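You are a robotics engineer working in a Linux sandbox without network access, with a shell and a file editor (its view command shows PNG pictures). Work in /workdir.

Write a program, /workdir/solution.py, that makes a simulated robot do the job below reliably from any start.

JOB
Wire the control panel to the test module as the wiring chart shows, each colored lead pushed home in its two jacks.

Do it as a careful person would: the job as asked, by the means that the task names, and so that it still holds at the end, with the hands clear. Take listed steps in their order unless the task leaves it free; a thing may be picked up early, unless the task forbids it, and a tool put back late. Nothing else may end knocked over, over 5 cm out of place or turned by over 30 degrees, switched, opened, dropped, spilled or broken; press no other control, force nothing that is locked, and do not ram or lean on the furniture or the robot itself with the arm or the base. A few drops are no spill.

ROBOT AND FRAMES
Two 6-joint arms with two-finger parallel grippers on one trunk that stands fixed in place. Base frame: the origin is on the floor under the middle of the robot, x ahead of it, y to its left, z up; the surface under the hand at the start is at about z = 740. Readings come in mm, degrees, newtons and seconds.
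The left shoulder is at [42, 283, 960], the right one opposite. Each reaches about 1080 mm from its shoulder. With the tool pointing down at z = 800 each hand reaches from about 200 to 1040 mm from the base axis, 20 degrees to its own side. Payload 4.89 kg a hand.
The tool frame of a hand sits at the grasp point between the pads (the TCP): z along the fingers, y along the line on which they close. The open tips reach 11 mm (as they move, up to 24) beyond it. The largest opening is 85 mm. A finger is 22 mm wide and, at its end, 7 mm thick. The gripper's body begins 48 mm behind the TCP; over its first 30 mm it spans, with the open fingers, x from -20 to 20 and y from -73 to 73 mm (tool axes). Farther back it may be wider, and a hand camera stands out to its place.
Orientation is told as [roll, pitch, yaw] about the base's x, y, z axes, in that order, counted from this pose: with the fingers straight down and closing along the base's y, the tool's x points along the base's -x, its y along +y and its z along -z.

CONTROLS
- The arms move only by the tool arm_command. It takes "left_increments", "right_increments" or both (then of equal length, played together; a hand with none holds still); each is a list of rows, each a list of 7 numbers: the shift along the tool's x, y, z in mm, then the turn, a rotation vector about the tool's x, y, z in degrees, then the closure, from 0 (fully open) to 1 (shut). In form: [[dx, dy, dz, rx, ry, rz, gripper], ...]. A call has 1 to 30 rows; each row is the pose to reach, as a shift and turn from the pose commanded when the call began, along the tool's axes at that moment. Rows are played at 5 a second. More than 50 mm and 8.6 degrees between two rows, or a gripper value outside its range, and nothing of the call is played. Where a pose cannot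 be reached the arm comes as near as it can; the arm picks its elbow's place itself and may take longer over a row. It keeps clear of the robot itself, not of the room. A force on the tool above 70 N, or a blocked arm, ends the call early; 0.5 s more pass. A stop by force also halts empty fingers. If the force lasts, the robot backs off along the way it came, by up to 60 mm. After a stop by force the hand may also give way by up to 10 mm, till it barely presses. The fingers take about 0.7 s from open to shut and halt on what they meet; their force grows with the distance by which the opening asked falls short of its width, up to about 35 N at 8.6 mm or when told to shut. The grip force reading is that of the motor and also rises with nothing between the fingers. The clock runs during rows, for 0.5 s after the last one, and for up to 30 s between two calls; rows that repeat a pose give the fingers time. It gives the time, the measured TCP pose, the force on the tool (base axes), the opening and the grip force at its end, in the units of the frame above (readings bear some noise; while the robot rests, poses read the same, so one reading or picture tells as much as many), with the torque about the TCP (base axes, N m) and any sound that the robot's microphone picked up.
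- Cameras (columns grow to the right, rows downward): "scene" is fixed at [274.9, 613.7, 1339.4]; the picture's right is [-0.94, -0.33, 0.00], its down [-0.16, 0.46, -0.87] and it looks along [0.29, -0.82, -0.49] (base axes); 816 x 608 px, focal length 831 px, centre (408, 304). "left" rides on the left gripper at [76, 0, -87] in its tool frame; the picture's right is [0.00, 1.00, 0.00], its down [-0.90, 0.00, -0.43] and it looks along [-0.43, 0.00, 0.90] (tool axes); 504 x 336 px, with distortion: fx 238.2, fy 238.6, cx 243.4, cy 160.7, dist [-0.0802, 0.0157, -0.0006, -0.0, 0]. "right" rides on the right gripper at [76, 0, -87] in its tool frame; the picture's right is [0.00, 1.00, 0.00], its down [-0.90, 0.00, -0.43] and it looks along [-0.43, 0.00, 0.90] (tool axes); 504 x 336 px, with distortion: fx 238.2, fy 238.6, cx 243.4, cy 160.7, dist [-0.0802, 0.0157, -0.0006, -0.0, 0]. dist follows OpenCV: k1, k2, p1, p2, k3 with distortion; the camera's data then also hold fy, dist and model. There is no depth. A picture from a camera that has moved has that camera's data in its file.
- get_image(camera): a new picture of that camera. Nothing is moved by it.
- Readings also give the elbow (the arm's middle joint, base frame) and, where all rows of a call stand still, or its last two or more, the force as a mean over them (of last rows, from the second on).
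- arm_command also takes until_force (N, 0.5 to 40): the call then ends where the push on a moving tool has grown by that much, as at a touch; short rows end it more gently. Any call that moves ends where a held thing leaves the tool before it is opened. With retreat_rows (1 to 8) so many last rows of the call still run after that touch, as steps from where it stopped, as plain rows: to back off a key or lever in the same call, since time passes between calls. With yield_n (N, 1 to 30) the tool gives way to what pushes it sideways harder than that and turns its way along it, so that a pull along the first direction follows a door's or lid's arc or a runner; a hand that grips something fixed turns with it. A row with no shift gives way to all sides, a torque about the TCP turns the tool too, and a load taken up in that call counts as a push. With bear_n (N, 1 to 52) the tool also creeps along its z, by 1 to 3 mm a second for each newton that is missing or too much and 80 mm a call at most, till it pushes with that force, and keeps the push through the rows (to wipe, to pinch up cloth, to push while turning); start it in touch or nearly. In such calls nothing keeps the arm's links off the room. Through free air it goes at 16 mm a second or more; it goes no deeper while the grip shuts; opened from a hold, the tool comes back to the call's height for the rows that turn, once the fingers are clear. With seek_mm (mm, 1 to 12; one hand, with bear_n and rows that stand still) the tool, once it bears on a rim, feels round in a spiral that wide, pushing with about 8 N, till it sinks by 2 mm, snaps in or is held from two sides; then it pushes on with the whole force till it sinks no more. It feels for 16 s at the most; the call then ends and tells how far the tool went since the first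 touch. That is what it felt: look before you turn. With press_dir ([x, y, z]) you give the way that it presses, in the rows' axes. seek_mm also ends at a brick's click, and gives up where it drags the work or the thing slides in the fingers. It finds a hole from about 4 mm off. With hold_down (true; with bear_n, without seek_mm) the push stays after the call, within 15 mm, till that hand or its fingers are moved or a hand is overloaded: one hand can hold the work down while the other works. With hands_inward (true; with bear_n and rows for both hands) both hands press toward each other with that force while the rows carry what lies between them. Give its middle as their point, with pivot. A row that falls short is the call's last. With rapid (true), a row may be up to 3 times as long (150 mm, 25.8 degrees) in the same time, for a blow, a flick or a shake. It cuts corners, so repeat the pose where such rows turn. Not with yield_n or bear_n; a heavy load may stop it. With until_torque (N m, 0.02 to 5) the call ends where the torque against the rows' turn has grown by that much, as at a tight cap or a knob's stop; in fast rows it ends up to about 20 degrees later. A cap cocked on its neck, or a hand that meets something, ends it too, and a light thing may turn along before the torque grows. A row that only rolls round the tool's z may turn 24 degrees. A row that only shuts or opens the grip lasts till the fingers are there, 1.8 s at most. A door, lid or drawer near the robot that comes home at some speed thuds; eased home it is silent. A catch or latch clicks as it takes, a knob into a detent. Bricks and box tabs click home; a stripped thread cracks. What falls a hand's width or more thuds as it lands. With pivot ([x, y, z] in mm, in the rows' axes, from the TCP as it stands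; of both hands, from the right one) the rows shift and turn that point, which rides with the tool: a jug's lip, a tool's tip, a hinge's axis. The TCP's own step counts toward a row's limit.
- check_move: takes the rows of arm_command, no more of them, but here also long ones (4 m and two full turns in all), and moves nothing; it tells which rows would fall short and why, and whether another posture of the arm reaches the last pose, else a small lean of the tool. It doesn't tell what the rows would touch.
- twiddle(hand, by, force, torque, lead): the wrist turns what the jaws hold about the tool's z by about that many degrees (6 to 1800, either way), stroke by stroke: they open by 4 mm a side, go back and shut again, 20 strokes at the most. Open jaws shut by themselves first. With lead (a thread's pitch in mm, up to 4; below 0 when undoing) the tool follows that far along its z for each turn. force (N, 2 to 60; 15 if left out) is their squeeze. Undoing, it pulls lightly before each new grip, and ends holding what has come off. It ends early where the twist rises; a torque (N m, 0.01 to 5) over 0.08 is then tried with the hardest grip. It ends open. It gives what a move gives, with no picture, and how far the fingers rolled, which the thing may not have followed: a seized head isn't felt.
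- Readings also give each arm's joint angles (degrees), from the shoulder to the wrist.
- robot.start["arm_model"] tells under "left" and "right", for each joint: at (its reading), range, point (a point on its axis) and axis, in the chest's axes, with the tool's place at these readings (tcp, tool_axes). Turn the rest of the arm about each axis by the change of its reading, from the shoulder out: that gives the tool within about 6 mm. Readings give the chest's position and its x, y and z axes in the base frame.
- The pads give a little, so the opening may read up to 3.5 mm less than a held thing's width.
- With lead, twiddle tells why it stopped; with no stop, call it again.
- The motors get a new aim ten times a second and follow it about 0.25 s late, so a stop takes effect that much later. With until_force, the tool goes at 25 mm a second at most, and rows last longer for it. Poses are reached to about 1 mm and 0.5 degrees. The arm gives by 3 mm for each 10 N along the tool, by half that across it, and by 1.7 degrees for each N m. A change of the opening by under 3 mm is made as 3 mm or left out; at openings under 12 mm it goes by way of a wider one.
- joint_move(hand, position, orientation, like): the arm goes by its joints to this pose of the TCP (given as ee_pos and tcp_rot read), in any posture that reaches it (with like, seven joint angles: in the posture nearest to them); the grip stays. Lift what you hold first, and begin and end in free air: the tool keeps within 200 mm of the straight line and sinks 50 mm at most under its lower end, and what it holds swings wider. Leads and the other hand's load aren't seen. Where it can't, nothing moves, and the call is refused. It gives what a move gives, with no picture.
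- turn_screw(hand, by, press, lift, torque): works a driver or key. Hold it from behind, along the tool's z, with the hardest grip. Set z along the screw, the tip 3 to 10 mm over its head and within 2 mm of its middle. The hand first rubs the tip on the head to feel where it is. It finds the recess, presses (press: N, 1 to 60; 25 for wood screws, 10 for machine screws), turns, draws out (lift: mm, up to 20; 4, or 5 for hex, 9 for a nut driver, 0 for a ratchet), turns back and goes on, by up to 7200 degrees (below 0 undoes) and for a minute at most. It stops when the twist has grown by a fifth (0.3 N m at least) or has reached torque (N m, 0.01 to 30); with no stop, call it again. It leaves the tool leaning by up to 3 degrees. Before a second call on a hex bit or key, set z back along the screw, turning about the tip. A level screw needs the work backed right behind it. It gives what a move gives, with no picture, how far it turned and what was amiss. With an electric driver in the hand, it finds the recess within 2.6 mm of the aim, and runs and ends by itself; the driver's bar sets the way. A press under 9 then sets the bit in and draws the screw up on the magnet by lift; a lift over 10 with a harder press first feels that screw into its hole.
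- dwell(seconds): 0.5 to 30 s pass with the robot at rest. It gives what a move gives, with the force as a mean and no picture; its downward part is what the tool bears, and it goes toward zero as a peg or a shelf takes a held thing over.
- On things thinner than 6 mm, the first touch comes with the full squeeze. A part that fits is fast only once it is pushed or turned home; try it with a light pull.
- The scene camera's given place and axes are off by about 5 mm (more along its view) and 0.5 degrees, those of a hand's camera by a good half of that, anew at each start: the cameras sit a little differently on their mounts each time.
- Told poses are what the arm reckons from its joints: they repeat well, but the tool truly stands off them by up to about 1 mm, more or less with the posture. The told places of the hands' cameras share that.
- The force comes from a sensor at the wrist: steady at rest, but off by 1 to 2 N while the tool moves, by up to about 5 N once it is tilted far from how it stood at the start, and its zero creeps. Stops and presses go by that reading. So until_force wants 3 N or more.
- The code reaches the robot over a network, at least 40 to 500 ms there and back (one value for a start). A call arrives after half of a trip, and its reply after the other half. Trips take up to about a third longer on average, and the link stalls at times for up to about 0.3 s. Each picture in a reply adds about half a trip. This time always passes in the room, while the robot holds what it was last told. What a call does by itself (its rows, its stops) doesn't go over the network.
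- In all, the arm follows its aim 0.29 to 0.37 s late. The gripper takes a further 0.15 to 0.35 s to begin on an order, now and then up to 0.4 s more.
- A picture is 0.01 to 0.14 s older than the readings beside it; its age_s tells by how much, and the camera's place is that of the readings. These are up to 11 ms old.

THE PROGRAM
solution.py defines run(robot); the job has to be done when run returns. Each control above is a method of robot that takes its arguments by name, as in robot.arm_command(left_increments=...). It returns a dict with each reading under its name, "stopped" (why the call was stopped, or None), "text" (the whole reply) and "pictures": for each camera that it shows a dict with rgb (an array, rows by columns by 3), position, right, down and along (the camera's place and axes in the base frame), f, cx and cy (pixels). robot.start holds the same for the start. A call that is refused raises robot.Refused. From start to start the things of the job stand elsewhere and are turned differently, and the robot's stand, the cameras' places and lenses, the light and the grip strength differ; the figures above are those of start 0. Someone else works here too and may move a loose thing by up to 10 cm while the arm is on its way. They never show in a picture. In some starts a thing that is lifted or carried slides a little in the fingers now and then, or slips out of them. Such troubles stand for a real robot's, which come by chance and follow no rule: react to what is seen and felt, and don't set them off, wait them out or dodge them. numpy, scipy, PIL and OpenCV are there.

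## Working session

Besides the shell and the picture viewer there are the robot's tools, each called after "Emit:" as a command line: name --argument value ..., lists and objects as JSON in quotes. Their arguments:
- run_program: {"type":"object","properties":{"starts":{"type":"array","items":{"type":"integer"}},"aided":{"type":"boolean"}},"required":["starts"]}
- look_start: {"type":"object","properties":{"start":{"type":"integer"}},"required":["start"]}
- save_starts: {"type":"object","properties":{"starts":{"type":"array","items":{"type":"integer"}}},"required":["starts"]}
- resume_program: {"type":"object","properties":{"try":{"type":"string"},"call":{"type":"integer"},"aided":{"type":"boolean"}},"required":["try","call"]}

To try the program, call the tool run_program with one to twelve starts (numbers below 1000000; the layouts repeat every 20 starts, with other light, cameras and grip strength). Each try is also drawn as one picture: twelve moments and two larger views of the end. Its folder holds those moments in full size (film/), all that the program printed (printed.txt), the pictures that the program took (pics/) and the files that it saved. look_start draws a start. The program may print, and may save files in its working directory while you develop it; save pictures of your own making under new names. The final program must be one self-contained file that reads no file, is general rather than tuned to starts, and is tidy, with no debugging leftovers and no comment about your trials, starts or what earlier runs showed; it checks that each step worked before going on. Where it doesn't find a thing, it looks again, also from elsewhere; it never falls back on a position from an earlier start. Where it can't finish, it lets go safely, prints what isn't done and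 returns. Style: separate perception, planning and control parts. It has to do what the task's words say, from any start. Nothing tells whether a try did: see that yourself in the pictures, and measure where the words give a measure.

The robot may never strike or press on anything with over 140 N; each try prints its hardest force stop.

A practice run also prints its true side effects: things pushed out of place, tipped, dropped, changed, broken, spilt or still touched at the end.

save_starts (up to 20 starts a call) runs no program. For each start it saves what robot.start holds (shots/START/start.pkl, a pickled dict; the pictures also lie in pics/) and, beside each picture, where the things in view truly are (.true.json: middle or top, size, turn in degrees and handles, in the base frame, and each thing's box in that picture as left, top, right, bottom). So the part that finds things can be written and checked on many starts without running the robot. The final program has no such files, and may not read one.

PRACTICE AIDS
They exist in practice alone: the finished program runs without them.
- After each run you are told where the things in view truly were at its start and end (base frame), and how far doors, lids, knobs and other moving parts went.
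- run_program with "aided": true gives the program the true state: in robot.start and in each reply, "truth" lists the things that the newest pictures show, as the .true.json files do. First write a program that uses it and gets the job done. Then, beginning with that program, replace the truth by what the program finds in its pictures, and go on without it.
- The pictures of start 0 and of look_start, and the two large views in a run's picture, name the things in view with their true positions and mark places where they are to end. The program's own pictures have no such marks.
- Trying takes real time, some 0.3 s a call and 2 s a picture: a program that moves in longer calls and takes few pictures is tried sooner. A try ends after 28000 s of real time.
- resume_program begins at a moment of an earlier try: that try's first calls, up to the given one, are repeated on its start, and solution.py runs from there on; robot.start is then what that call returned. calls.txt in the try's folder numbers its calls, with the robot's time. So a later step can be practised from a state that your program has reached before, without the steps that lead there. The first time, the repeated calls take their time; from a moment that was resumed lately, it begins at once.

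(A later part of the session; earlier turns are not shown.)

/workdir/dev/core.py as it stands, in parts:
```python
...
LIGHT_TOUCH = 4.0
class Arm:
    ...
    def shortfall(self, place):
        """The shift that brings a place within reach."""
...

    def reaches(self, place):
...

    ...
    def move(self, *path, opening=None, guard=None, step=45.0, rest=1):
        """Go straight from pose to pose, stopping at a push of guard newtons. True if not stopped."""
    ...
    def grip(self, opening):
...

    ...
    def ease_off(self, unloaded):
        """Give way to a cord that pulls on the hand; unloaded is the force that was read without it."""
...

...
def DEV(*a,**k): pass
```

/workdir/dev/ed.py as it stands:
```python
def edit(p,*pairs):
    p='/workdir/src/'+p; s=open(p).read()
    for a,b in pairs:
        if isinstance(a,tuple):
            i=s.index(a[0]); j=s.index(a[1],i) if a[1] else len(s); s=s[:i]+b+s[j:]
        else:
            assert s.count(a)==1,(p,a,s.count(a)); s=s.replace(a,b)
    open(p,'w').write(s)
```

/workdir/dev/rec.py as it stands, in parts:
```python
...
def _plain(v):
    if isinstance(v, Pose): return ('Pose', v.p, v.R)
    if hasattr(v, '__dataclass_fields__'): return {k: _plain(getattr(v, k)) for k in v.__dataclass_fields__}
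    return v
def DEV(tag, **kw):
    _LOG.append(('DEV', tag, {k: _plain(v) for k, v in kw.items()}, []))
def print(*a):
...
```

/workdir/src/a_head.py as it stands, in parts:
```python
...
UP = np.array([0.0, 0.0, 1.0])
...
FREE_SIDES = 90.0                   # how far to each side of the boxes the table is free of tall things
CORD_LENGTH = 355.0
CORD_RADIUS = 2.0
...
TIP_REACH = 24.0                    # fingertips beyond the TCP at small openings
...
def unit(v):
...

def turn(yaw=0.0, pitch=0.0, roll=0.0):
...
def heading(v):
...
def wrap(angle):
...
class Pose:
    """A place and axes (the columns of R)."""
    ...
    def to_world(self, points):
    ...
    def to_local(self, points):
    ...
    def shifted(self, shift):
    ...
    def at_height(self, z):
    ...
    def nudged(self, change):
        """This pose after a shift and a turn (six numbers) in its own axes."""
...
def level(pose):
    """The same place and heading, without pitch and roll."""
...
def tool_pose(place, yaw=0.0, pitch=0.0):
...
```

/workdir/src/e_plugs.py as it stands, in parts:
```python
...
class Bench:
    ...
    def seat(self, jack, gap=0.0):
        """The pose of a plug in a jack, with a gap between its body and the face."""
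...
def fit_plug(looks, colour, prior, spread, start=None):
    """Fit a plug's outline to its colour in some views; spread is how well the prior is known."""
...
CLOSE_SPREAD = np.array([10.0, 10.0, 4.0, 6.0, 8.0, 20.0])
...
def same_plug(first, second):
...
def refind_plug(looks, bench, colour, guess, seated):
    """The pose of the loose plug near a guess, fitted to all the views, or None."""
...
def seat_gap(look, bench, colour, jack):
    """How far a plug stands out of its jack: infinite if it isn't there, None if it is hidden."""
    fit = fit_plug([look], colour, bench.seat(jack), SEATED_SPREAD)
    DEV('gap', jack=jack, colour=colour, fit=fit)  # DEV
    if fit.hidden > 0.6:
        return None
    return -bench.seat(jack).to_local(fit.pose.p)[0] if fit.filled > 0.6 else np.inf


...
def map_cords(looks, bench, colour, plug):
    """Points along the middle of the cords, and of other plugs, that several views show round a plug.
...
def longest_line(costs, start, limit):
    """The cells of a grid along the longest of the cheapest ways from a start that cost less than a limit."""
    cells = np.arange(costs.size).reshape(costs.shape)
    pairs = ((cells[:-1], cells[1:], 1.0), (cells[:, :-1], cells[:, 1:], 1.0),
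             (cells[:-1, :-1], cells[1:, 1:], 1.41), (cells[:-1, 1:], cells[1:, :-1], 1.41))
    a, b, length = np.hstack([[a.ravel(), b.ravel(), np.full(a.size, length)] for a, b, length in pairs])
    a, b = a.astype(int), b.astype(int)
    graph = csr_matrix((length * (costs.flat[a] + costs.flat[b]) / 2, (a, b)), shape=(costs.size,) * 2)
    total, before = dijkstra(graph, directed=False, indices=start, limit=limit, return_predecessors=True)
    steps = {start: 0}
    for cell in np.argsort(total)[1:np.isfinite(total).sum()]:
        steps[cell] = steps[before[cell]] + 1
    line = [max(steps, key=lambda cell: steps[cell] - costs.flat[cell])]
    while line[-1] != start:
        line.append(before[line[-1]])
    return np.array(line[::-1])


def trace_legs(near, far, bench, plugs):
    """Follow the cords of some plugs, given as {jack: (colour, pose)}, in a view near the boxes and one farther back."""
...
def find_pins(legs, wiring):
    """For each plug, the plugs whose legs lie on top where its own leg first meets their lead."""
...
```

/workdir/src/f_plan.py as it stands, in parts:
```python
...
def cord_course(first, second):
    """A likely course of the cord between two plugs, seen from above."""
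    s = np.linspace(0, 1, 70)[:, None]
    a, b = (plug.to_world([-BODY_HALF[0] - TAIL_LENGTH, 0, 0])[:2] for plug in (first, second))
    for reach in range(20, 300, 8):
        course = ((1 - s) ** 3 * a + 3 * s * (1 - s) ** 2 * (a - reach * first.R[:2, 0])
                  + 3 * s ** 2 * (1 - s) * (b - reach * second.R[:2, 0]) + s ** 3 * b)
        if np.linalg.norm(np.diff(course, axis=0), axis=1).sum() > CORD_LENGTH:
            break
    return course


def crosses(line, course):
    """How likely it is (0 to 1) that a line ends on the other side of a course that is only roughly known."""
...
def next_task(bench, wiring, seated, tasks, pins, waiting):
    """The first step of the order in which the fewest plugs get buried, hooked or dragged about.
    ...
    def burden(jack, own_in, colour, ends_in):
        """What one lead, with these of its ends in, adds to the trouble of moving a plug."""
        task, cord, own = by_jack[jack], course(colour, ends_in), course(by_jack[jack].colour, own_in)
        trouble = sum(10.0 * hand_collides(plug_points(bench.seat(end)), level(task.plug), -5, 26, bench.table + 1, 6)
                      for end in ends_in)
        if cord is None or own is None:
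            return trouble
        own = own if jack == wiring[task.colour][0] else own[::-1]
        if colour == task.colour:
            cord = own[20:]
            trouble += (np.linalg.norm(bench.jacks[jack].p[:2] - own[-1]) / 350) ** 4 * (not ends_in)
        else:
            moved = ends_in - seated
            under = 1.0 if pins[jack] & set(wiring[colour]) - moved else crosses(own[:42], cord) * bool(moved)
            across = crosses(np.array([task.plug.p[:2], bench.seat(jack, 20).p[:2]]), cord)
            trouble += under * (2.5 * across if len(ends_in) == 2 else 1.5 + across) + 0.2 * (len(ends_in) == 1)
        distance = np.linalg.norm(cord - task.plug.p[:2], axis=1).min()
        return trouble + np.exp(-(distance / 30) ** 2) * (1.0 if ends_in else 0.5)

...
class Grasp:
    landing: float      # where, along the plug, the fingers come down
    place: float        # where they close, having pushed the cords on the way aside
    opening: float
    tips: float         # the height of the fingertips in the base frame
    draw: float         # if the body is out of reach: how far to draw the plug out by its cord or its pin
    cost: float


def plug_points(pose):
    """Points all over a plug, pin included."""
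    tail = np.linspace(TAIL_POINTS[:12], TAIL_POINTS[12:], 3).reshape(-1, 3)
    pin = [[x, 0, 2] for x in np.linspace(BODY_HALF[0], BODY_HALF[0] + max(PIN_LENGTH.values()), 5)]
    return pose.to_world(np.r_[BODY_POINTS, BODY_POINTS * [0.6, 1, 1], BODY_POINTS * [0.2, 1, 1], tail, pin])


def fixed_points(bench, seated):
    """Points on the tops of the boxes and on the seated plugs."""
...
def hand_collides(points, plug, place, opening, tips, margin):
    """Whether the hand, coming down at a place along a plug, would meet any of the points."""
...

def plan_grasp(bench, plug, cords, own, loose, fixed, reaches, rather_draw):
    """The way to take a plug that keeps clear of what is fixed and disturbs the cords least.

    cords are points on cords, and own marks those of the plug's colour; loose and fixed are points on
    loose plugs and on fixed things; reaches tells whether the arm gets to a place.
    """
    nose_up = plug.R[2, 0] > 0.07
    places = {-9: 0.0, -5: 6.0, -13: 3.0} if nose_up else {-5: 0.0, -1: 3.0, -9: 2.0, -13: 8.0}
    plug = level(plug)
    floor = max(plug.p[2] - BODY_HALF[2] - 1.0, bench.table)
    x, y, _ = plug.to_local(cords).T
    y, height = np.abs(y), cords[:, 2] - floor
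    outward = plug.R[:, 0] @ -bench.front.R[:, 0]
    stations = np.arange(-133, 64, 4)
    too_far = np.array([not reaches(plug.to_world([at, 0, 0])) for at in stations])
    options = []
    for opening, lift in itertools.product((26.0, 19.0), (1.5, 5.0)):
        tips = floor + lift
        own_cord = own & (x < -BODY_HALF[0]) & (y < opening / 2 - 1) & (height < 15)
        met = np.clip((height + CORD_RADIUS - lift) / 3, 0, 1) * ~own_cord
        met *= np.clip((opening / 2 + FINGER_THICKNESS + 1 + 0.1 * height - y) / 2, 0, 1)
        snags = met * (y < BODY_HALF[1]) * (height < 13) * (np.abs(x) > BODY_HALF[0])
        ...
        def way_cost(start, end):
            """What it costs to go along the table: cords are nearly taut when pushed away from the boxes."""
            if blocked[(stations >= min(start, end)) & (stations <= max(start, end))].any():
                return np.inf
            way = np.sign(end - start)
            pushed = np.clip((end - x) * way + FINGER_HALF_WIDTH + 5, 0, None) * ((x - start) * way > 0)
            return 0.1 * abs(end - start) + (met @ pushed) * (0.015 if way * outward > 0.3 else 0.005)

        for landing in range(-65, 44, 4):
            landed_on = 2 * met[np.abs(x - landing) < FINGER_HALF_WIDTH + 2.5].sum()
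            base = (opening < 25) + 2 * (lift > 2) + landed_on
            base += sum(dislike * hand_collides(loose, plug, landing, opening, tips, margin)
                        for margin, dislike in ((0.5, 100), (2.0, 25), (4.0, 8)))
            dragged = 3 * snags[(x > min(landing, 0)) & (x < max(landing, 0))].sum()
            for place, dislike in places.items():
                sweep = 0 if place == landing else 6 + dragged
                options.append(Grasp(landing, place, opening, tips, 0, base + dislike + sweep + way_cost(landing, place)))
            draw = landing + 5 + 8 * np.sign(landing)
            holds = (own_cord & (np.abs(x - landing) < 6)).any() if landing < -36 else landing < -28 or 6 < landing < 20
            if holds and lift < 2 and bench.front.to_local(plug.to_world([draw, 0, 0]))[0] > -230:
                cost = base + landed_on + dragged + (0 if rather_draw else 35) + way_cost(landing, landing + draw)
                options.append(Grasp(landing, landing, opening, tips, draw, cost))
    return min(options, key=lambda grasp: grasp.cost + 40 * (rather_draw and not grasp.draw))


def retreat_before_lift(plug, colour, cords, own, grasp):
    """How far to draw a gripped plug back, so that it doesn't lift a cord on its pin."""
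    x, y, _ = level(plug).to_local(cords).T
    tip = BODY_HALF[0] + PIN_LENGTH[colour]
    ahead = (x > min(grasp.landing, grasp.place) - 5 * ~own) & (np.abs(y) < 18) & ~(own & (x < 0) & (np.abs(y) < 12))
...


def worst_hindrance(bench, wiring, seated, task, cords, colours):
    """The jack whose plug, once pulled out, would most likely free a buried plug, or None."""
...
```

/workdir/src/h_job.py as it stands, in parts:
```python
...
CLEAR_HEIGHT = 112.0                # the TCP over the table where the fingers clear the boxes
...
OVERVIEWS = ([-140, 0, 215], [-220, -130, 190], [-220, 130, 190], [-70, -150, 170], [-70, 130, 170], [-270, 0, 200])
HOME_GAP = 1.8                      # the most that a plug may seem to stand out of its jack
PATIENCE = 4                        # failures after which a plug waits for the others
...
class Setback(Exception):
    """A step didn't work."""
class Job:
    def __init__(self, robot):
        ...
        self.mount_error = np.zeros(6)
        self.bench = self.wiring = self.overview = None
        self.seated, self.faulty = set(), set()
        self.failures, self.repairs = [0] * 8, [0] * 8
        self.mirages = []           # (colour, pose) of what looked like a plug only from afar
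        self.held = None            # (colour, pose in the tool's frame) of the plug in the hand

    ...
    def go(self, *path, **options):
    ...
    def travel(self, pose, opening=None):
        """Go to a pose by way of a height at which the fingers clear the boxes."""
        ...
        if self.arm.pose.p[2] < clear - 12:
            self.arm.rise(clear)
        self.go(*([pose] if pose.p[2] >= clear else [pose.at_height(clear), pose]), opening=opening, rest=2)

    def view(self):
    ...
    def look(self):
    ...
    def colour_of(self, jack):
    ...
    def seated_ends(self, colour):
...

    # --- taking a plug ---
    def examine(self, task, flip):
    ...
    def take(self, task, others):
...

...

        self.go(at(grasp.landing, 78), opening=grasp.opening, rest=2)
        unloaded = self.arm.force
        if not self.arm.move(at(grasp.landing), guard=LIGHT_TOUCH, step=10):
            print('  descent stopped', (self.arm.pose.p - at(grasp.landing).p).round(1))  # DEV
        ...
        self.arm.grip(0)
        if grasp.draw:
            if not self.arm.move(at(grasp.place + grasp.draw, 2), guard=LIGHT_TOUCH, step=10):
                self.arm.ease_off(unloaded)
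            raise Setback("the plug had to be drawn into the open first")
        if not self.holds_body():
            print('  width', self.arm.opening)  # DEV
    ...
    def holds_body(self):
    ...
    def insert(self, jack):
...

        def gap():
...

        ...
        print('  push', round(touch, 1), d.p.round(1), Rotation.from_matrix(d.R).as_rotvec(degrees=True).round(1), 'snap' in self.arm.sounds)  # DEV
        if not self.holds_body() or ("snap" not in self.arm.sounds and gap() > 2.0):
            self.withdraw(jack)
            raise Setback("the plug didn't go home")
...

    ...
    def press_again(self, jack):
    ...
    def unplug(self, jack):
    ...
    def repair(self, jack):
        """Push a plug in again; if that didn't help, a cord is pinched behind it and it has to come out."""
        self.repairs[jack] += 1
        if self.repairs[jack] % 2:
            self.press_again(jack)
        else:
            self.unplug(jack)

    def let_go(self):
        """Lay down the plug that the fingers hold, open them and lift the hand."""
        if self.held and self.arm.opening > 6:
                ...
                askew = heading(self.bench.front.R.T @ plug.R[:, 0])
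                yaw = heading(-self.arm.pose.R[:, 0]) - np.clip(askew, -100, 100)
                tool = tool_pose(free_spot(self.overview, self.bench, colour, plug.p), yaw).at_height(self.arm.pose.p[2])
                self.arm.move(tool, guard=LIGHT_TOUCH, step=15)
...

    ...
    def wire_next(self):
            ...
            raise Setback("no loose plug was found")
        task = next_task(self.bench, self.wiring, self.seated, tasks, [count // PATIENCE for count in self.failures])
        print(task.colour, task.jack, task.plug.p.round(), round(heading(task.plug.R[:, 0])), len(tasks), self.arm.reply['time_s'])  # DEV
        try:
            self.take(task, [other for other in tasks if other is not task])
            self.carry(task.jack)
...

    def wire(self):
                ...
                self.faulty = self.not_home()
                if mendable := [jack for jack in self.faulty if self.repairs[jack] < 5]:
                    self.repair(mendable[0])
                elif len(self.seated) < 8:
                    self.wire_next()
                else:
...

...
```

View /workdir/dev/z.png

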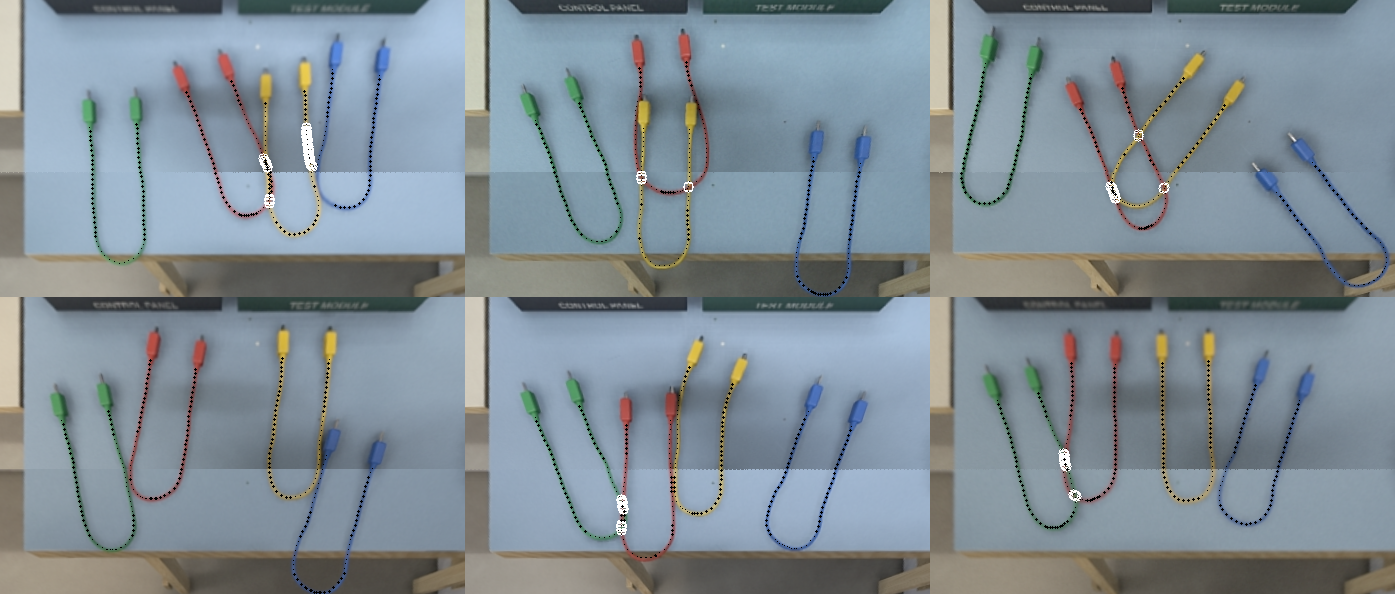

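```bash
cd /workdir/dev; python - <<'E'
from ed import edit
edit('e_plugs.py',("steps[cell] - costs.flat[cell])","steps[cell] - 10 * costs.flat[cell])"),
 ('''    if fit.hidden > 0.6:
        return None
    return -bench.seat(jack).to_local(fit.pose.p)[0] if fit.filled > 0.6 else np.inf
''','''    gap = -bench.seat(jack).to_local(fit.pose.p)[0]
    if fit.hidden > 0.6 and abs(gap) < 3:
        return None
    return gap if fit.filled > 0.6 and gap > -3 else np.inf
'''))
edit('f_plan.py',("sum(10.0 * hand_collides(plug_points(bench.seat(end))","sum(3.5 * hand_collides(plug_points(bench.seat(end))"),
 ("    draw: float         # if the body is out of reach: how far to draw the plug out by its cord or its pin\n",""),
 ("fixed, reaches, rather_draw):","fixed, reaches):"),
 ("np.arange(-133, 64, 4)","np.arange(-65, 44, 4)"),
 ("for landing in range(-65, 44, 4):","for landing in stations:"),
 ("Grasp(landing, place, opening, tips, 0, base","Grasp(landing, place, opening, tips, base"),
 (("            draw = landing + 5","def retreat_before_lift"),'''    return min(options, key=lambda grasp: grasp.cost)


def is_hooked(bench, wiring, seated, task, legs, pins):
    """Whether the way to a plug's jack leads over a plugged-in cord that the plug's own cord passes under."""
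    way = np.array([task.plug.p[:2], bench.seat(task.jack, 20).p[:2]])
    for ends in wiring.values():
        if pins[task.jack] & set(ends) and seated & set(ends) and set(ends) <= set(legs):
            first, second = (legs[end].points[legs[end].run < CORD_LENGTH / 2 - 5, :2] for end in ends)
            lead_in = [[(bench.jacks[end].p if end in seated else legs[end].points[0])[:2]] for end in ends]
            if crosses(way, np.r_[lead_in[0], first, second[::-1], lead_in[1]]) > 0.5:
                return True
    return False


def plan_haul(bench, plug, leg, fixed, reaches):
    """Where to pinch a plug's cord, and the shift that hauls the plug into the open. None if there is no such place."""
    last_crossing = leg.run[leg.hidden & (leg.run < 120)].max(initial=0.0)
    options = []
    for point, run, course, crowding in zip(leg.points, leg.run, leg.course, leg.crowding):
        pinch = Pose(point, turn(wrap(2 * heading(course)) / 2))
        way = unit((point - plug.p) * [1, 1, 0])
        for length in np.arange(30, np.clip(last_crossing + 65, 65, 120) + 1, 5)[::-1]:
            x, y, _ = bench.front.to_local(plug.p + length * way)
            stops = [pinch.shifted(part * length * way) for part in (0, 0.5, 1)]
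            if (25 < run < 150 and crowding < 0.04 and x > -FREE_DEPTH and abs(y) < bench.half_width + 30
                    and all(reaches(stop.p) and not hand_collides(fixed, stop, 0, 26, bench.table, 3) for stop in stops)):
                options.append((1000 * crowding + 0.15 * run - 0.3 * length + 30 * (run < last_crossing), pinch, length * way))
                break
    return min(options, key=lambda option: option[0])[1:] if options else None


'''))
edit('a_head.py',("CORD_LENGTH = 355.0","FREE_DEPTH = 215.0                  # how far before the boxes a plug lies safely on the table\nCORD_LENGTH = 355.0"))
edit('h_job.py',
 ("HOME_GAP = 1.8 ","FAR_VIEW = [-335, 0, 215]\nHOME_GAP = 2.5 "),
 ("        self.bench = self.wiring = self.overview = None\n","        self.bench = self.wiring = self.overview = self.legs = self.pins = None\n"),
 ("        self.failures, self.repairs = [0] * 8, [0] * 8\n","        self.failures, self.hauls, self.repairs = [0] * 8, [0] * 8, [0] * 8\n        self.just_pressed = None\n"),
 ('''        self.go(*([pose] if pose.p[2] >= clear else [pose.at_height(clear), pose]), opening=opening, rest=2)
''','''        path = [pose] if pose.p[2] >= clear else [pose.at_height(clear), pose]
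        yaws = [heading(-tool.R[:, 0]) for tool in (self.arm.pose, pose)]
        if abs(yaws[0] - yaws[1]) > 150:
            path.insert(0, tool_pose((self.arm.pose.p + path[0].p) / 2, np.mean(yaws)))
        self.go(*path, opening=opening, rest=2)
'''),
 (("    # --- taking a plug ---","        unloaded = self.arm.force\n        if not self.arm.move(at(grasp.landing)"),'''    def trace_cords(self, tasks):
        """See how the cords run, and which lies on which."""
        self.travel(self.bench.front * tool_pose(FAR_VIEW, 0, -8))
        plugs = {jack: (self.colour_of(jack), self.bench.seat(jack)) for jack in self.seated}
        plugs.update({task.jack: (task.colour, task.plug) for task in tasks})
        self.legs = trace_legs(self.overview, self.look(), self.bench, plugs)
        self.pins = find_pins(self.legs, self.wiring)
        DEV('legs', legs=self.legs, pins=self.pins, tasks=[(t.colour, t.plug.p, t.plug.R, t.jack) for t in tasks], seated=set(self.seated))  # DEV

    # --- taking a plug ---
    def examine(self, task):
        """Three close views of a plug; they give the task the plug's exact pose."""
        looks, plug, front = [], task.plug, self.bench.front
        side = self.bench.half_width + FREE_SIDES
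        for offset, opening in (([58, 45, 118], 60), ([18, -45, 118], 60), ([-10, 0, 104], 40)):
            pose = level(plug).at_height(self.bench.table).nudged([0, 0, 0, 0, 0, flip_for(self.bench, plug)]) * tool_pose(offset)
            place = front.to_world(np.clip(front.to_local(pose.p), [-np.inf, -side, 0], [0, side, np.inf]))
            self.travel(Pose(place + self.arm.shortfall(place), pose.R), opening)
            looks.append(self.look())
            refound = refind_plug(looks, self.bench, task.colour, plug, self.seated_ends(task.colour))
            plug = refound or plug
        if refound is None:
            self.mirages.append((task.colour, task.plug))
            raise Setback("the plug isn't where it was seen")
        task.plug = plug
        return looks

    def haul(self, task):
        """Pull a plug into the open by its cord. False if the cord offers no place to pinch it."""
        if task.jack not in self.legs or self.hauls[task.jack] >= 4:
            return False
        plan = plan_haul(self.bench, task.plug, self.legs[task.jack], fixed_points(self.bench, self.seated), self.arm.reaches)
        if plan is None:
            return False
        self.hauls[task.jack] += 1
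        pinch, shift = plan
        tool = pinch.at_height(self.bench.table + TIP_REACH + 0.7) * tool_pose(np.zeros(3))
        self.travel(tool.at_height(self.bench.table + CLEAR_HEIGHT), 24)
        unloaded = self.arm.force
        self.arm.move(tool, guard=LIGHT_TOUCH, step=10)
        self.look()  # DEV
        self.arm.grip(0)
        print('  haul', pinch.p.round(), shift.round(), round(self.arm.pose.p[2] - tool.p[2], 1), self.arm.opening)  # DEV
        start = self.arm.pose
        if not self.arm.move(start.shifted(0.3 * shift + 12 * UP), start.shifted(shift + 12 * UP), start.shifted(shift + 4 * UP),
                             guard=LIGHT_TOUCH, step=10):
            print('  haul stopped', (self.arm.pose.p - start.p).round())  # DEV
            self.arm.ease_off(unloaded)
        return True

    def choose_grasp(self, task, others, looks):
        """A grasp and the retreat before lifting. A plug that is buried or hooked is freed first."""
        neighbours = [fit_plug(looks, other.colour, other.plug, CLOSE_SPREAD).pose for other in others
                      if np.linalg.norm(other.plug.p - task.plug.p) < 90 and not same_plug(task.plug, other.plug)]
        loose = np.concatenate([np.empty((0, 3))] + [plug_points(plug) for plug in neighbours])
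        cords, colours = map_cords(looks, self.bench, task.colour, task.plug)
        own, failures = colours == task.colour, self.failures[task.jack] % PATIENCE
        grasp = plan_grasp(self.bench, task.plug, cords, own, loose, fixed_points(self.bench, self.seated), self.arm.reaches)
        retreat = retreat_before_lift(task.plug, task.colour, cords, own, grasp)
        hooked = is_hooked(self.bench, self.wiring, self.seated, task, self.legs, self.pins)
        print('  grasp', (int(grasp.landing), grasp.place, grasp.opening, round(grasp.tips - self.bench.table, 1)), round(min(grasp.cost, 999), 1), round(retreat))  # DEV
        if hooked: print('  hooked')  # DEV
        DEV('take', task=task, plug=task.plug, cords=cords, own=own, loose=loose, grasp=grasp, seated=set(self.seated))  # DEV
        if (hooked or grasp.cost > 50 or failures == 2) and self.haul(task):
            raise Setback("the plug had to be hauled into the open first")
        hindrance = worst_hindrance(self.bench, self.wiring, self.seated, task, cords, colours)
        if hindrance is not None and grasp.cost > (150 if failures < PATIENCE - 1 else 20):
            self.failures[hindrance] = (self.failures[task.jack] // PATIENCE + 2) * PATIENCE
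            self.unplug(hindrance)
            raise Setback("another plug had to come out first")
        if grasp.cost == np.inf:
            raise Setback("the plug can't be reached")
        return grasp, retreat

    def take(self, task, others):
        """Grip the plug's body and lift it."""
        grasp, retreat = self.choose_grasp(task, others, self.examine(task))
        plug, flip = task.plug, flip_for(self.bench, task.plug)
        lane = level(plug).at_height(grasp.tips + TIP_REACH)

        def at(place, rise=0.0):
            return lane * tool_pose([place, 0, rise], flip)

        self.travel(at(grasp.landing, 78), grasp.opening)
'''),
 ('''        if grasp.draw:
            if not self.arm.move(at(grasp.place + grasp.draw, 2), guard=LIGHT_TOUCH, step=10):
                self.arm.ease_off(unloaded)
            raise Setback("the plug had to be drawn into the open first")
''',''),
 ('''        if not self.holds_body() or ("snap" not in self.arm.sounds and gap() > 2.0):
''','''        astray = np.linalg.norm((self.arm.pose * in_hand).p - seat().p)
        if not self.holds_body() or ("snap" not in self.arm.sounds and astray > 2.5):
'''),
 ('''        self.repairs[jack] += 1
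        if self.repairs[jack] % 2:
            self.press_again(jack)
        else:
            self.unplug(jack)
''','''        self.repairs[jack] += 1
        if jack == self.just_pressed:
            self.just_pressed = None
            self.unplug(jack)
        else:
            self.just_pressed = jack
            self.press_again(jack)
'''),
 ("                yaw = heading(-self.arm.pose.R[:, 0]) - np.clip(askew, -100, 100)\n",
  "                yaw = np.clip(heading(-self.arm.pose.R[:, 0]) - askew, -110, 110)\n"),
 ('''        task = next_task(self.bench, self.wiring, self.seated, tasks, [count''','''        self.trace_cords(tasks)
        task = next_task(self.bench, self.wiring, self.seated, tasks, self.pins, [count'''),
 ("self.arm.reply['time_s'])  # DEV\n        try:","self.arm.reply['time_s'])  # DEV\n        if self.pins[task.jack]: print('  pinned', self.pins[task.jack])  # DEV\n        try:"),
 ('''[jack for jack in self.faulty if self.repairs[jack] < 5]:
                    self.repair(mendable[0])
                elif len(self.seated) < 8:
''','''[jack for jack in self.faulty if self.repairs[jack] < 7]:
                    self.repair(mendable[0])
                elif len(self.seated) < 8:
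                    self.just_pressed = None
'''))
edit('f_plan.py',("def plug_points(pose):",'''def flip_for(bench, plug):
    """The hand's turn against a plug: half a turn for one that points away from the boxes."""
    return 180 * (plug.R[:, 0] @ bench.front.R[:, 0] < -0.45)


def plug_points(pose):'''))
E
grep -n "clear\b" ../src/h_job.py; rm -f lay.pkl; python lay.py | tail -10
```

```text
4:CLEAR_HEIGHT = 112.0                # the TCP over the table where the fingers clear the boxes
36:        """Go to a pose by way of a height at which the fingers clear the boxes."""
37:        clear = (self.bench.table if self.bench else NOMINAL_TABLE) + CLEAR_HEIGHT
38:        if self.arm.pose.p[2] < clear - 12:
39:            self.arm.rise(clear)
40:        path = [pose] if pose.p[2] >= clear else [pose.at_height(clear), pose]
20 y2<r5 y7<r5 |  r0:0.3 r5:0.2 y7:0.9 y2:0.2 g4:0.7 g1:1.4 b3:1.3 b6:0.1 = 5.0 0.2
22 r5<y2 |  y7:0.2 r0:0.3 y2:0.4 b3:0.5 b6:1.2 r5:0.4 g4:1.2 g1:0.2 = 4.5 0.2
26 y2<r0 y7<r5 |  r5:0.1 r0:0.0 y2:1.0 y7:0.8 g4:1.4 g1:0.1 b3:0.7 b6:0.0 = 4.0 0.2
29 r0<y2 r5<y2 y7<r5 |  y7:1.6 y2:0.0 r5:1.0 g1:0.2 g4:0.9 r0:3.3 b6:0.2 b3:0.2 = 7.4 0.2
30  |  r0:0.1 y7:0.2 y2:0.2 r5:0.2 b3:0.6 b6:0.0 g4:1.3 g1:0.0 = 2.5 0.2
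31 g4<r0 |  y2:0.1 y7:0.0 r0:0.3 r5:0.8 b3:1.3 b6:0.0 g4:1.4 g1:0.0 = 3.9 0.2
33 g4<r0 |  r0:0.0 y7:0.3 r5:0.2 y2:0.0 b3:0.9 b6:0.8 g4:1.4 g1:0.1 = 3.8 0.2
34 b3<y7 |  r0:0.1 y2:0.5 y7:0.2 r5:0.3 g4:1.4 g1:0.4 b3:0.7 b6:0.0 = 3.5 0.2
37 y2<b3 y7<b3 |  y7:1.6 r0:0.4 r5:0.2 y2:2.4 g4:1.1 g1:0.9 b6:0.0 b3:0.3 = 6.8 0.2
38  |  r0:0.0 r5:0.0 y2:0.2 y7:0.2 g1:0.1 g4:1.3 b6:0.0 b3:0.4 = 2.2 0.2
```

```bash
cd /workdir/dev; python - <<'E'
from ed import edit
edit('f_plan.py',('''    """A likely course of the cord between two plugs, seen from above."""''','''    """A likely course of a lead from the pin of one plug to that of the other, seen from above."""'''),
('''            break
    return course
''','''            break
    return np.r_[[first.to_world([25, 0, 0])[:2]], course, [second.to_world([25, 0, 0])[:2]]]
'''),("own[-1]) / 350)","own[-2]) / 350)"),("crosses(own[:42], cord)","crosses(own[1:43], cord)"))
E
python lay.py | tail -10; cd ..; cat src/*.py dev/rec.py > solution.py; python -m pyflakes solution.py 2>&1 | head
```

```text
20 y2<r5 y7<r5 |  r0:0.3 r5:0.2 y7:0.9 y2:0.2 g4:0.7 g1:1.4 b3:1.3 b6:0.1 = 5.0 0.2
22 r5<y2 |  y7:0.2 r0:0.4 y2:0.4 b3:0.5 b6:1.2 r5:0.4 g4:1.2 g1:0.2 = 4.5 0.2
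26 y2<r0 y7<r5 |  r5:0.1 r0:0.0 y2:1.0 y7:0.8 g4:1.4 g1:0.1 b3:0.7 b6:0.0 = 4.0 0.2
29 r0<y2 r5<y2 y7<r5 |  y7:1.6 y2:0.0 r5:1.0 g1:0.2 g4:1.1 r0:3.3 b6:0.2 b3:0.2 = 7.5 0.2
30  |  y7:0.0 r0:0.3 y2:0.2 r5:0.2 b3:0.6 b6:0.0 g4:1.3 g1:0.0 = 2.5 0.2
31 g4<r0 |  y2:0.1 y7:0.0 r0:0.3 r5:0.8 b3:1.3 b6:0.0 g4:1.4 g1:0.0 = 3.9 0.2
33 g4<r0 |  r0:0.1 y7:0.3 r5:0.2 y2:0.0 b3:0.9 b6:0.8 g4:1.4 g1:0.1 = 3.8 0.2
34 b3<y7 |  r0:0.1 y2:0.5 y7:0.2 r5:0.3 g4:1.4 g1:0.4 b3:0.7 b6:0.0 = 3.5 0.2
37 y2<b3 y7<b3 |  r0:0.2 y7:1.8 r5:0.2 y2:2.4 g4:1.1 g1:0.9 b6:0.0 b3:0.3 = 6.9 0.2
38  |  r0:0.1 r5:0.0 y2:0.2 y7:0.2 g1:0.1 g4:1.3 b6:0.0 b3:0.4 = 2.2 0.3
python3.13: No module named pyflakes
```

Emit:
run_program --starts '[22,31,29,37]' --aided true

```text
start 22: the program crashed; ended at 525 s after 265 calls; force stops 0; side effects: none; picture: runs/014_start22/film.png
truly, at the start (base frame, mm): green lead middle [461.0, 189.0, 743.0]; green plug middle [574.0, 223.0, 746.0], turned -87.0 degrees; green plug middle [576.0, 165.0, 746.0], turned -87.0 degrees; red lead middle [515.0, 41.0, 744.0]; red plug middle [612.0, 109.0, 746.0], turned -68.0 degrees; red plug middle [627.0, 53.0, 746.0], turned -68.0 degrees; yellow lead middle [497.0, -28.0, 743.0]; yellow plug middle [601.0, 4.0, 746.0], turned -90.0 degrees; yellow plug middle [616.0, -44.0, 746.0], turned -88.0 degrees; blue lead middle [527.0, -99.0, 743.0]; blue plug middle [643.0, -83.0, 746.0], turned -96.0 degrees; blue plug middle [637.0, -141.0, 746.0], turned -96.0 degrees; new decoder middle [610.0, -305.0, 755.0], turned -90.0 degrees; antistatic pad middle [610.0, -305.0, 746.0], turned -90.0 degrees; stone abutment middle [700.0, 435.0, 770.0], turned -90.0 degrees; track signal middle [635.0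, 470.0, 781.0], turned 180.0 degrees
truly, at the end (base frame, mm): green lead middle [580.0, 92.0, 761.0]; green plug middle [684.0, 187.0, 780.0], turned -90.0 degrees; green plug middle [683.0, -1.0, 780.0], turned -90.0 degrees; red lead middle [606.0, 90.0, 765.0]; red plug middle [681.0, 235.0, 780.0], turned -89.0 degrees; red plug middle [681.0, -49.0, 781.0], turned -91.0 degrees; yellow lead middle [612.0, 0.0, 763.0]; yellow plug middle [681.0, 139.0, 780.0], turned -90.0 degrees; yellow plug middle [681.0, -146.0, 780.0], turned -89.0 degrees; blue lead middle [582.0, -9.0, 759.0]; blue plug middle [683.0, 91.0, 780.0], turned -90.0 degrees; blue plug middle [683.0, -97.0, 780.0], turned -90.0 degrees; wiring chart middle [927.0, 34.0, 885.0], turned -90.0 degrees; track signal middle [635.0, 470.0, 781.0], turned 180.0 degrees; short stone pier middle [790.0, 425.0, 774.0], turned -90.0 degrees; bridge track middle [635.0, 605.0, 745.0], turned -90.0 degrees
seated 8 failures 1 525.2
Traceback (most recent call last):
  File "solution.py", line 1447, in run
    _pickle.dump(dict(start=robot.start, log=_LOG), open('log.pkl', 'wb'))
    ~~~~~~~~~~~~^^^^^^^^^^^^^^^^^^^^^^^^^^^^^^^^^^^^^^^^^^^^^^^^^^^^^^^^^^
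_pickle.PicklingError: Can't pickle <class '<run_path>.Leg'>: import of module '<run_path>' failed

start 31: the program crashed; ended at 744 s after 333 calls; force stops 0; side effects: none; picture: runs/014_start31/film.png
truly, at the start (base frame, mm): green lead middle [431.0, 184.0, 744.0]; green plug middle [530.0, 253.0, 746.0], turned -70.0 degrees; green plug middle [544.0, 197.0, 746.0], turned -71.0 degrees; red lead middle [411.0, 107.0, 744.0]; red plug middle [519.0, 133.0, 746.0], turned -90.0 degrees; red plug middle [525.0, 78.0, 746.0], turned -92.0 degrees; yellow lead middle [470.0, 43.0, 743.0]; yellow plug middle [589.0, 48.0, 746.0], turned -112.0 degrees; yellow plug middle [567.0, -6.0, 746.0], turned -112.0 degrees; blue lead middle [421.0, -89.0, 743.0]; blue plug middle [538.0, -100.0, 746.0], turned -110.0 degrees; blue plug middle [518.0, -155.0, 746.0], turned -110.0 degrees; short stone pier middle [740.0, 425.0, 774.0], turned -90.0 degrees; stone abutment middle [650.0, 435.0, 770.0], turned -90.0 degrees; new decoder middle [560.0, -305.0, 755.0], turned -90.0 degrees; track signal middle [585.0, 470.0, 781.0], turned 180.0 degrees
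truly, at the end (base frame, mm): green lead middle [559.0, 57.0, 762.0]; green plug middle [634.0, 187.0, 780.0], turned -90.0 degrees; green plug middle [633.0, -1.0, 780.0], turned -110.0 degrees; red lead middle [565.0, 78.0, 768.0]; red plug middle [631.0, 235.0, 780.0], turned -89.0 degrees; red plug middle [630.0, -49.0, 779.0], turned -90.0 degrees; yellow lead middle [564.0, -19.0, 762.0]; yellow plug middle [631.0, 138.0, 780.0], turned -88.0 degrees; yellow plug middle [630.0, -146.0, 780.0], turned -89.0 degrees; blue lead middle [530.0, -1.0, 760.0]; blue plug middle [634.0, 91.0, 780.0], turned -90.0 degrees; blue plug middle [633.0, -97.0, 780.0], turned -90.0 degrees; wiring chart middle [863.0, 37.0, 885.0], turned -90.0 degrees; track signal middle [585.0, 470.0, 781.0], turned 180.0 degrees; bridge track middle [585.0, 605.0, 745.0], turned -90.0 degrees; stone abutment middle [650.0, 435.0, 770.0], turned -90.0 degrees
seated 8 failures 3 743.7
Traceback (most recent call last):
  File "solution.py", line 1447, in run
    _pickle.dump(dict(start=robot.start, log=_LOG), open('log.pkl', 'wb'))
    ~~~~~~~~~~~~^^^^^^^^^^^^^^^^^^^^^^^^^^^^^^^^^^^^^^^^^^^^^^^^^^^^^^^^^^
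_pickle.PicklingError: Can't pickle <class '<run_path>.Leg'>: import of module '<run_path>' failed

start 29: the program crashed; ended at 572 s after 286 calls; force stops 0; side effects: none; picture: runs/014_start29/film.png
truly, at the start (base frame, mm): green lead middle [533.0, 256.0, 743.0]; green plug middle [650.0, 259.0, 746.0], turned -103.0 degrees; green plug middle [637.0, 203.0, 746.0], turned -103.0 degrees; red lead middle [500.0, 86.0, 743.0]; red plug middle [591.0, 154.0, 746.0], turned -67.0 degrees; red plug middle [616.0, 100.0, 746.0], turned -73.0 degrees; yellow lead middle [520.0, 48.0, 744.0]; yellow plug middle [626.0, 6.0, 746.0], turned -129.0 degrees; yellow plug middle [593.0, -44.0, 746.0], turned -124.0 degrees; blue lead middle [418.0, -177.0, 742.0]; blue plug middle [487.0, -83.0, 746.0], turned -50.0 degrees; blue plug middle [524.0, -127.0, 746.0], turned -50.0 degrees; track signal middle [635.0, 470.0, 781.0], turned -180.0 degrees; stone abutment middle [700.0, 435.0, 770.0], turned -90.0 degrees; new decoder middle [610.0, -305.0, 755.0], turned -90.0 degrees; scrap tray middle [505.0, -305.0, 751.0], turned -90.0 degrees
truly, at the end (base frame, mm): green lead middle [581.0, 97.0, 759.0]; green plug middle [683.0, 187.0, 780.0], turned -90.0 degrees; green plug middle [683.0, -1.0, 780.0], turned -90.0 degrees; red lead middle [600.0, 94.0, 767.0]; red plug middle [681.0, 235.0, 780.0], turned -90.0 degrees; red plug middle [681.0, -49.0, 780.0], turned -90.0 degrees; yellow lead middle [609.0, -10.0, 763.0]; yellow plug middle [681.0, 139.0, 780.0], turned -90.0 degrees; yellow plug middle [681.0, -145.0, 780.0], turned -90.0 degrees; blue lead middle [580.0, -3.0, 761.0]; blue plug middle [684.0, 91.0, 780.0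], turned -90.0 degrees; blue plug middle [684.0, -97.0, 780.0], turned -90.0 degrees; wiring chart middle [920.0, 62.0, 885.0], turned -92.0 degrees; track signal middle [635.0, 470.0, 781.0], turned -180.0 degrees; new decoder middle [610.0, -305.0, 755.0], turned -90.0 degrees; antistatic pad middle [610.0, -305.0, 746.0], turned -90.0 degrees
seated 8 failures 2 571.8
Traceback (most recent call last):
  File "solution.py", line 1447, in run
    _pickle.dump(dict(start=robot.start, log=_LOG), open('log.pkl', 'wb'))
    ~~~~~~~~~~~~^^^^^^^^^^^^^^^^^^^^^^^^^^^^^^^^^^^^^^^^^^^^^^^^^^^^^^^^^^
_pickle.PicklingError: Can't pickle <class '<run_path>.Leg'>: import of module '<run_path>' failed

start 37: the program crashed; ended at 466 s after 231 calls; force stops 0; side effects: none; picture: runs/014_start37/film.png
truly, at the start (base frame, mm): green lead middle [448.0, 155.0, 743.0]; green plug middle [563.0, 177.0, 746.0], turned -93.0 degrees; green plug middle [559.0, 119.0, 746.0], turned -93.0 degrees; red lead middle [445.0, 65.0, 743.0]; red plug middle [559.0, 84.0, 746.0], turned -95.0 degrees; red plug middle [553.0, 26.0, 746.0], turned -95.0 degrees; yellow lead middle [467.0, -154.0, 743.0]; yellow plug middle [543.0, -68.0, 746.0], turned -56.0 degrees; yellow plug middle [576.0, -116.0, 746.0], turned -56.0 degrees; blue lead middle [418.0, -218.0, 744.0]; blue plug middle [533.0, -194.0, 747.0], turned -92.0 degrees; blue plug middle [531.0, -252.0, 746.0], turned -92.0 degrees; new decoder middle [560.0, -355.0, 755.0], turned -90.0 degrees; locomotive shell middle [580.0, -520.0, 819.0], turned -90.0 degrees; antistatic pad middle [560.0, -355.0, 746.0], turned -90.0 degrees; scrap tray middle [455.0, -355.0, 751.0], turned -90.0 degrees
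truly, at the end (base frame, mm): green lead middle [532.0, 50.0, 759.0]; green plug middle [634.0, 137.0, 780.0], turned -90.0 degrees; green plug middle [633.0, -51.0, 780.0], turned -90.0 degrees; red lead middle [555.0, 41.0, 759.0]; red plug middle [631.0, 185.0, 780.0], turned -90.0 degrees; red plug middle [631.0, -99.0, 780.0], turned -90.0 degrees; yellow lead middle [553.0, -53.0, 760.0]; yellow plug middle [631.0, 89.0, 780.0], turned -90.0 degrees; yellow plug middle [631.0, -195.0, 780.0], turned -90.0 degrees; blue lead middle [562.0, -34.0, 772.0]; blue plug middle [634.0, 41.0, 780.0], turned -90.0 degrees; blue plug middle [633.0, -147.0, 780.0], turned -90.0 degrees; wiring chart middle [877.0, -6.0, 885.0], turned -89.0 degrees; track signal middle [585.0, 420.0, 781.0], turned 180.0 degrees; bridge track middle [585.0, 555.0, 745.0], turned -90.0 degrees; new decoder middle [560.0, -355.0, 755.0], turned -90.0 degrees
seated 8 failures 0 466.3
Traceback (most recent call last):
  File "solution.py", line 1447, in run
    _pickle.dump(dict(start=robot.start, log=_LOG), open('log.pkl', 'wb'))
    ~~~~~~~~~~~~^^^^^^^^^^^^^^^^^^^^^^^^^^^^^^^^^^^^^^^^^^^^^^^^^^^^^^^^^^
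_pickle.PicklingError: Can't pickle <class '<run_path>.Leg'>: import of module '<run_path>' failed
```

```bash
cd /workdir; python - <<'E'
s=open('dev/rec.py').read()
s=s.replace("""    if hasattr(v, '__dataclass_fields__'): return {k: _plain(getattr(v, k)) for k in v.__dataclass_fields__}
""","""    if hasattr(v, '__dataclass_fields__'): return {k: _plain(getattr(v, k)) for k in v.__dataclass_fields__}
    if isinstance(v, dict): return {k: _plain(x) for k, x in v.items()}
    if callable(v): return None
""")
open('dev/rec.py','w').write(s)
E
ls runs/014_start31 runs/014_start31/film; ls runs/014_start31/pics | tail -4; cd dev; python - <<'E'
import glob,cv2,numpy as np
fs=sorted(glob.glob('/workdir/runs/014_start31/pics/*right.png'))
ims=[cv2.resize(cv2.imread(f),None,fx=1.5,fy=1.5,interpolation=cv2.INTER_CUBIC) for f in fs[-1:]+fs[-4:-3]]
cv2.imwrite('z.png',np.hstack(ims))
E
```

```text
runs/014_start31:
calls.txt
film
film.png
log.pkl
pics
printed.txt
solution.py

runs/014_start31/film:
00_0s.png
01_24s.png
02_66s.png
03_92s.png
04_121s.png
05_162s.png
06_233s.png
07_296s.png
08_367s.png
09_462s.png
10_643s.png
11_744s.png
373_right.json
373_right.png
381_right.json
381_right.png
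```

View /workdir/dev/z.png

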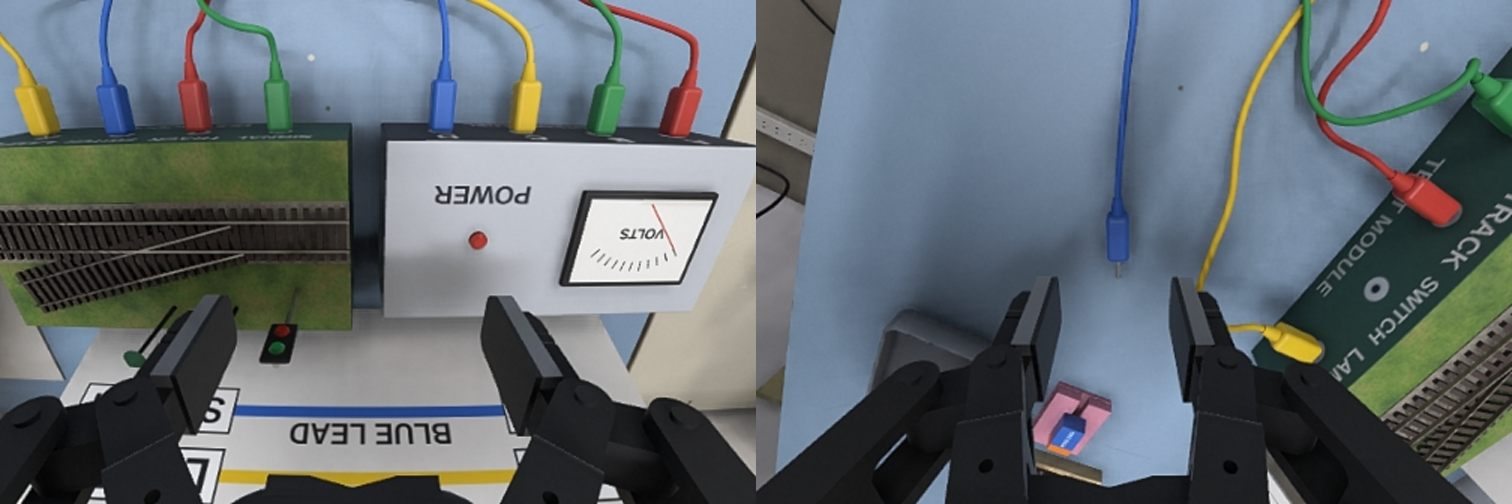

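```bash
cd /workdir; cat src/*.py dev/rec.py > solution.py
```

```text
(no output)
```

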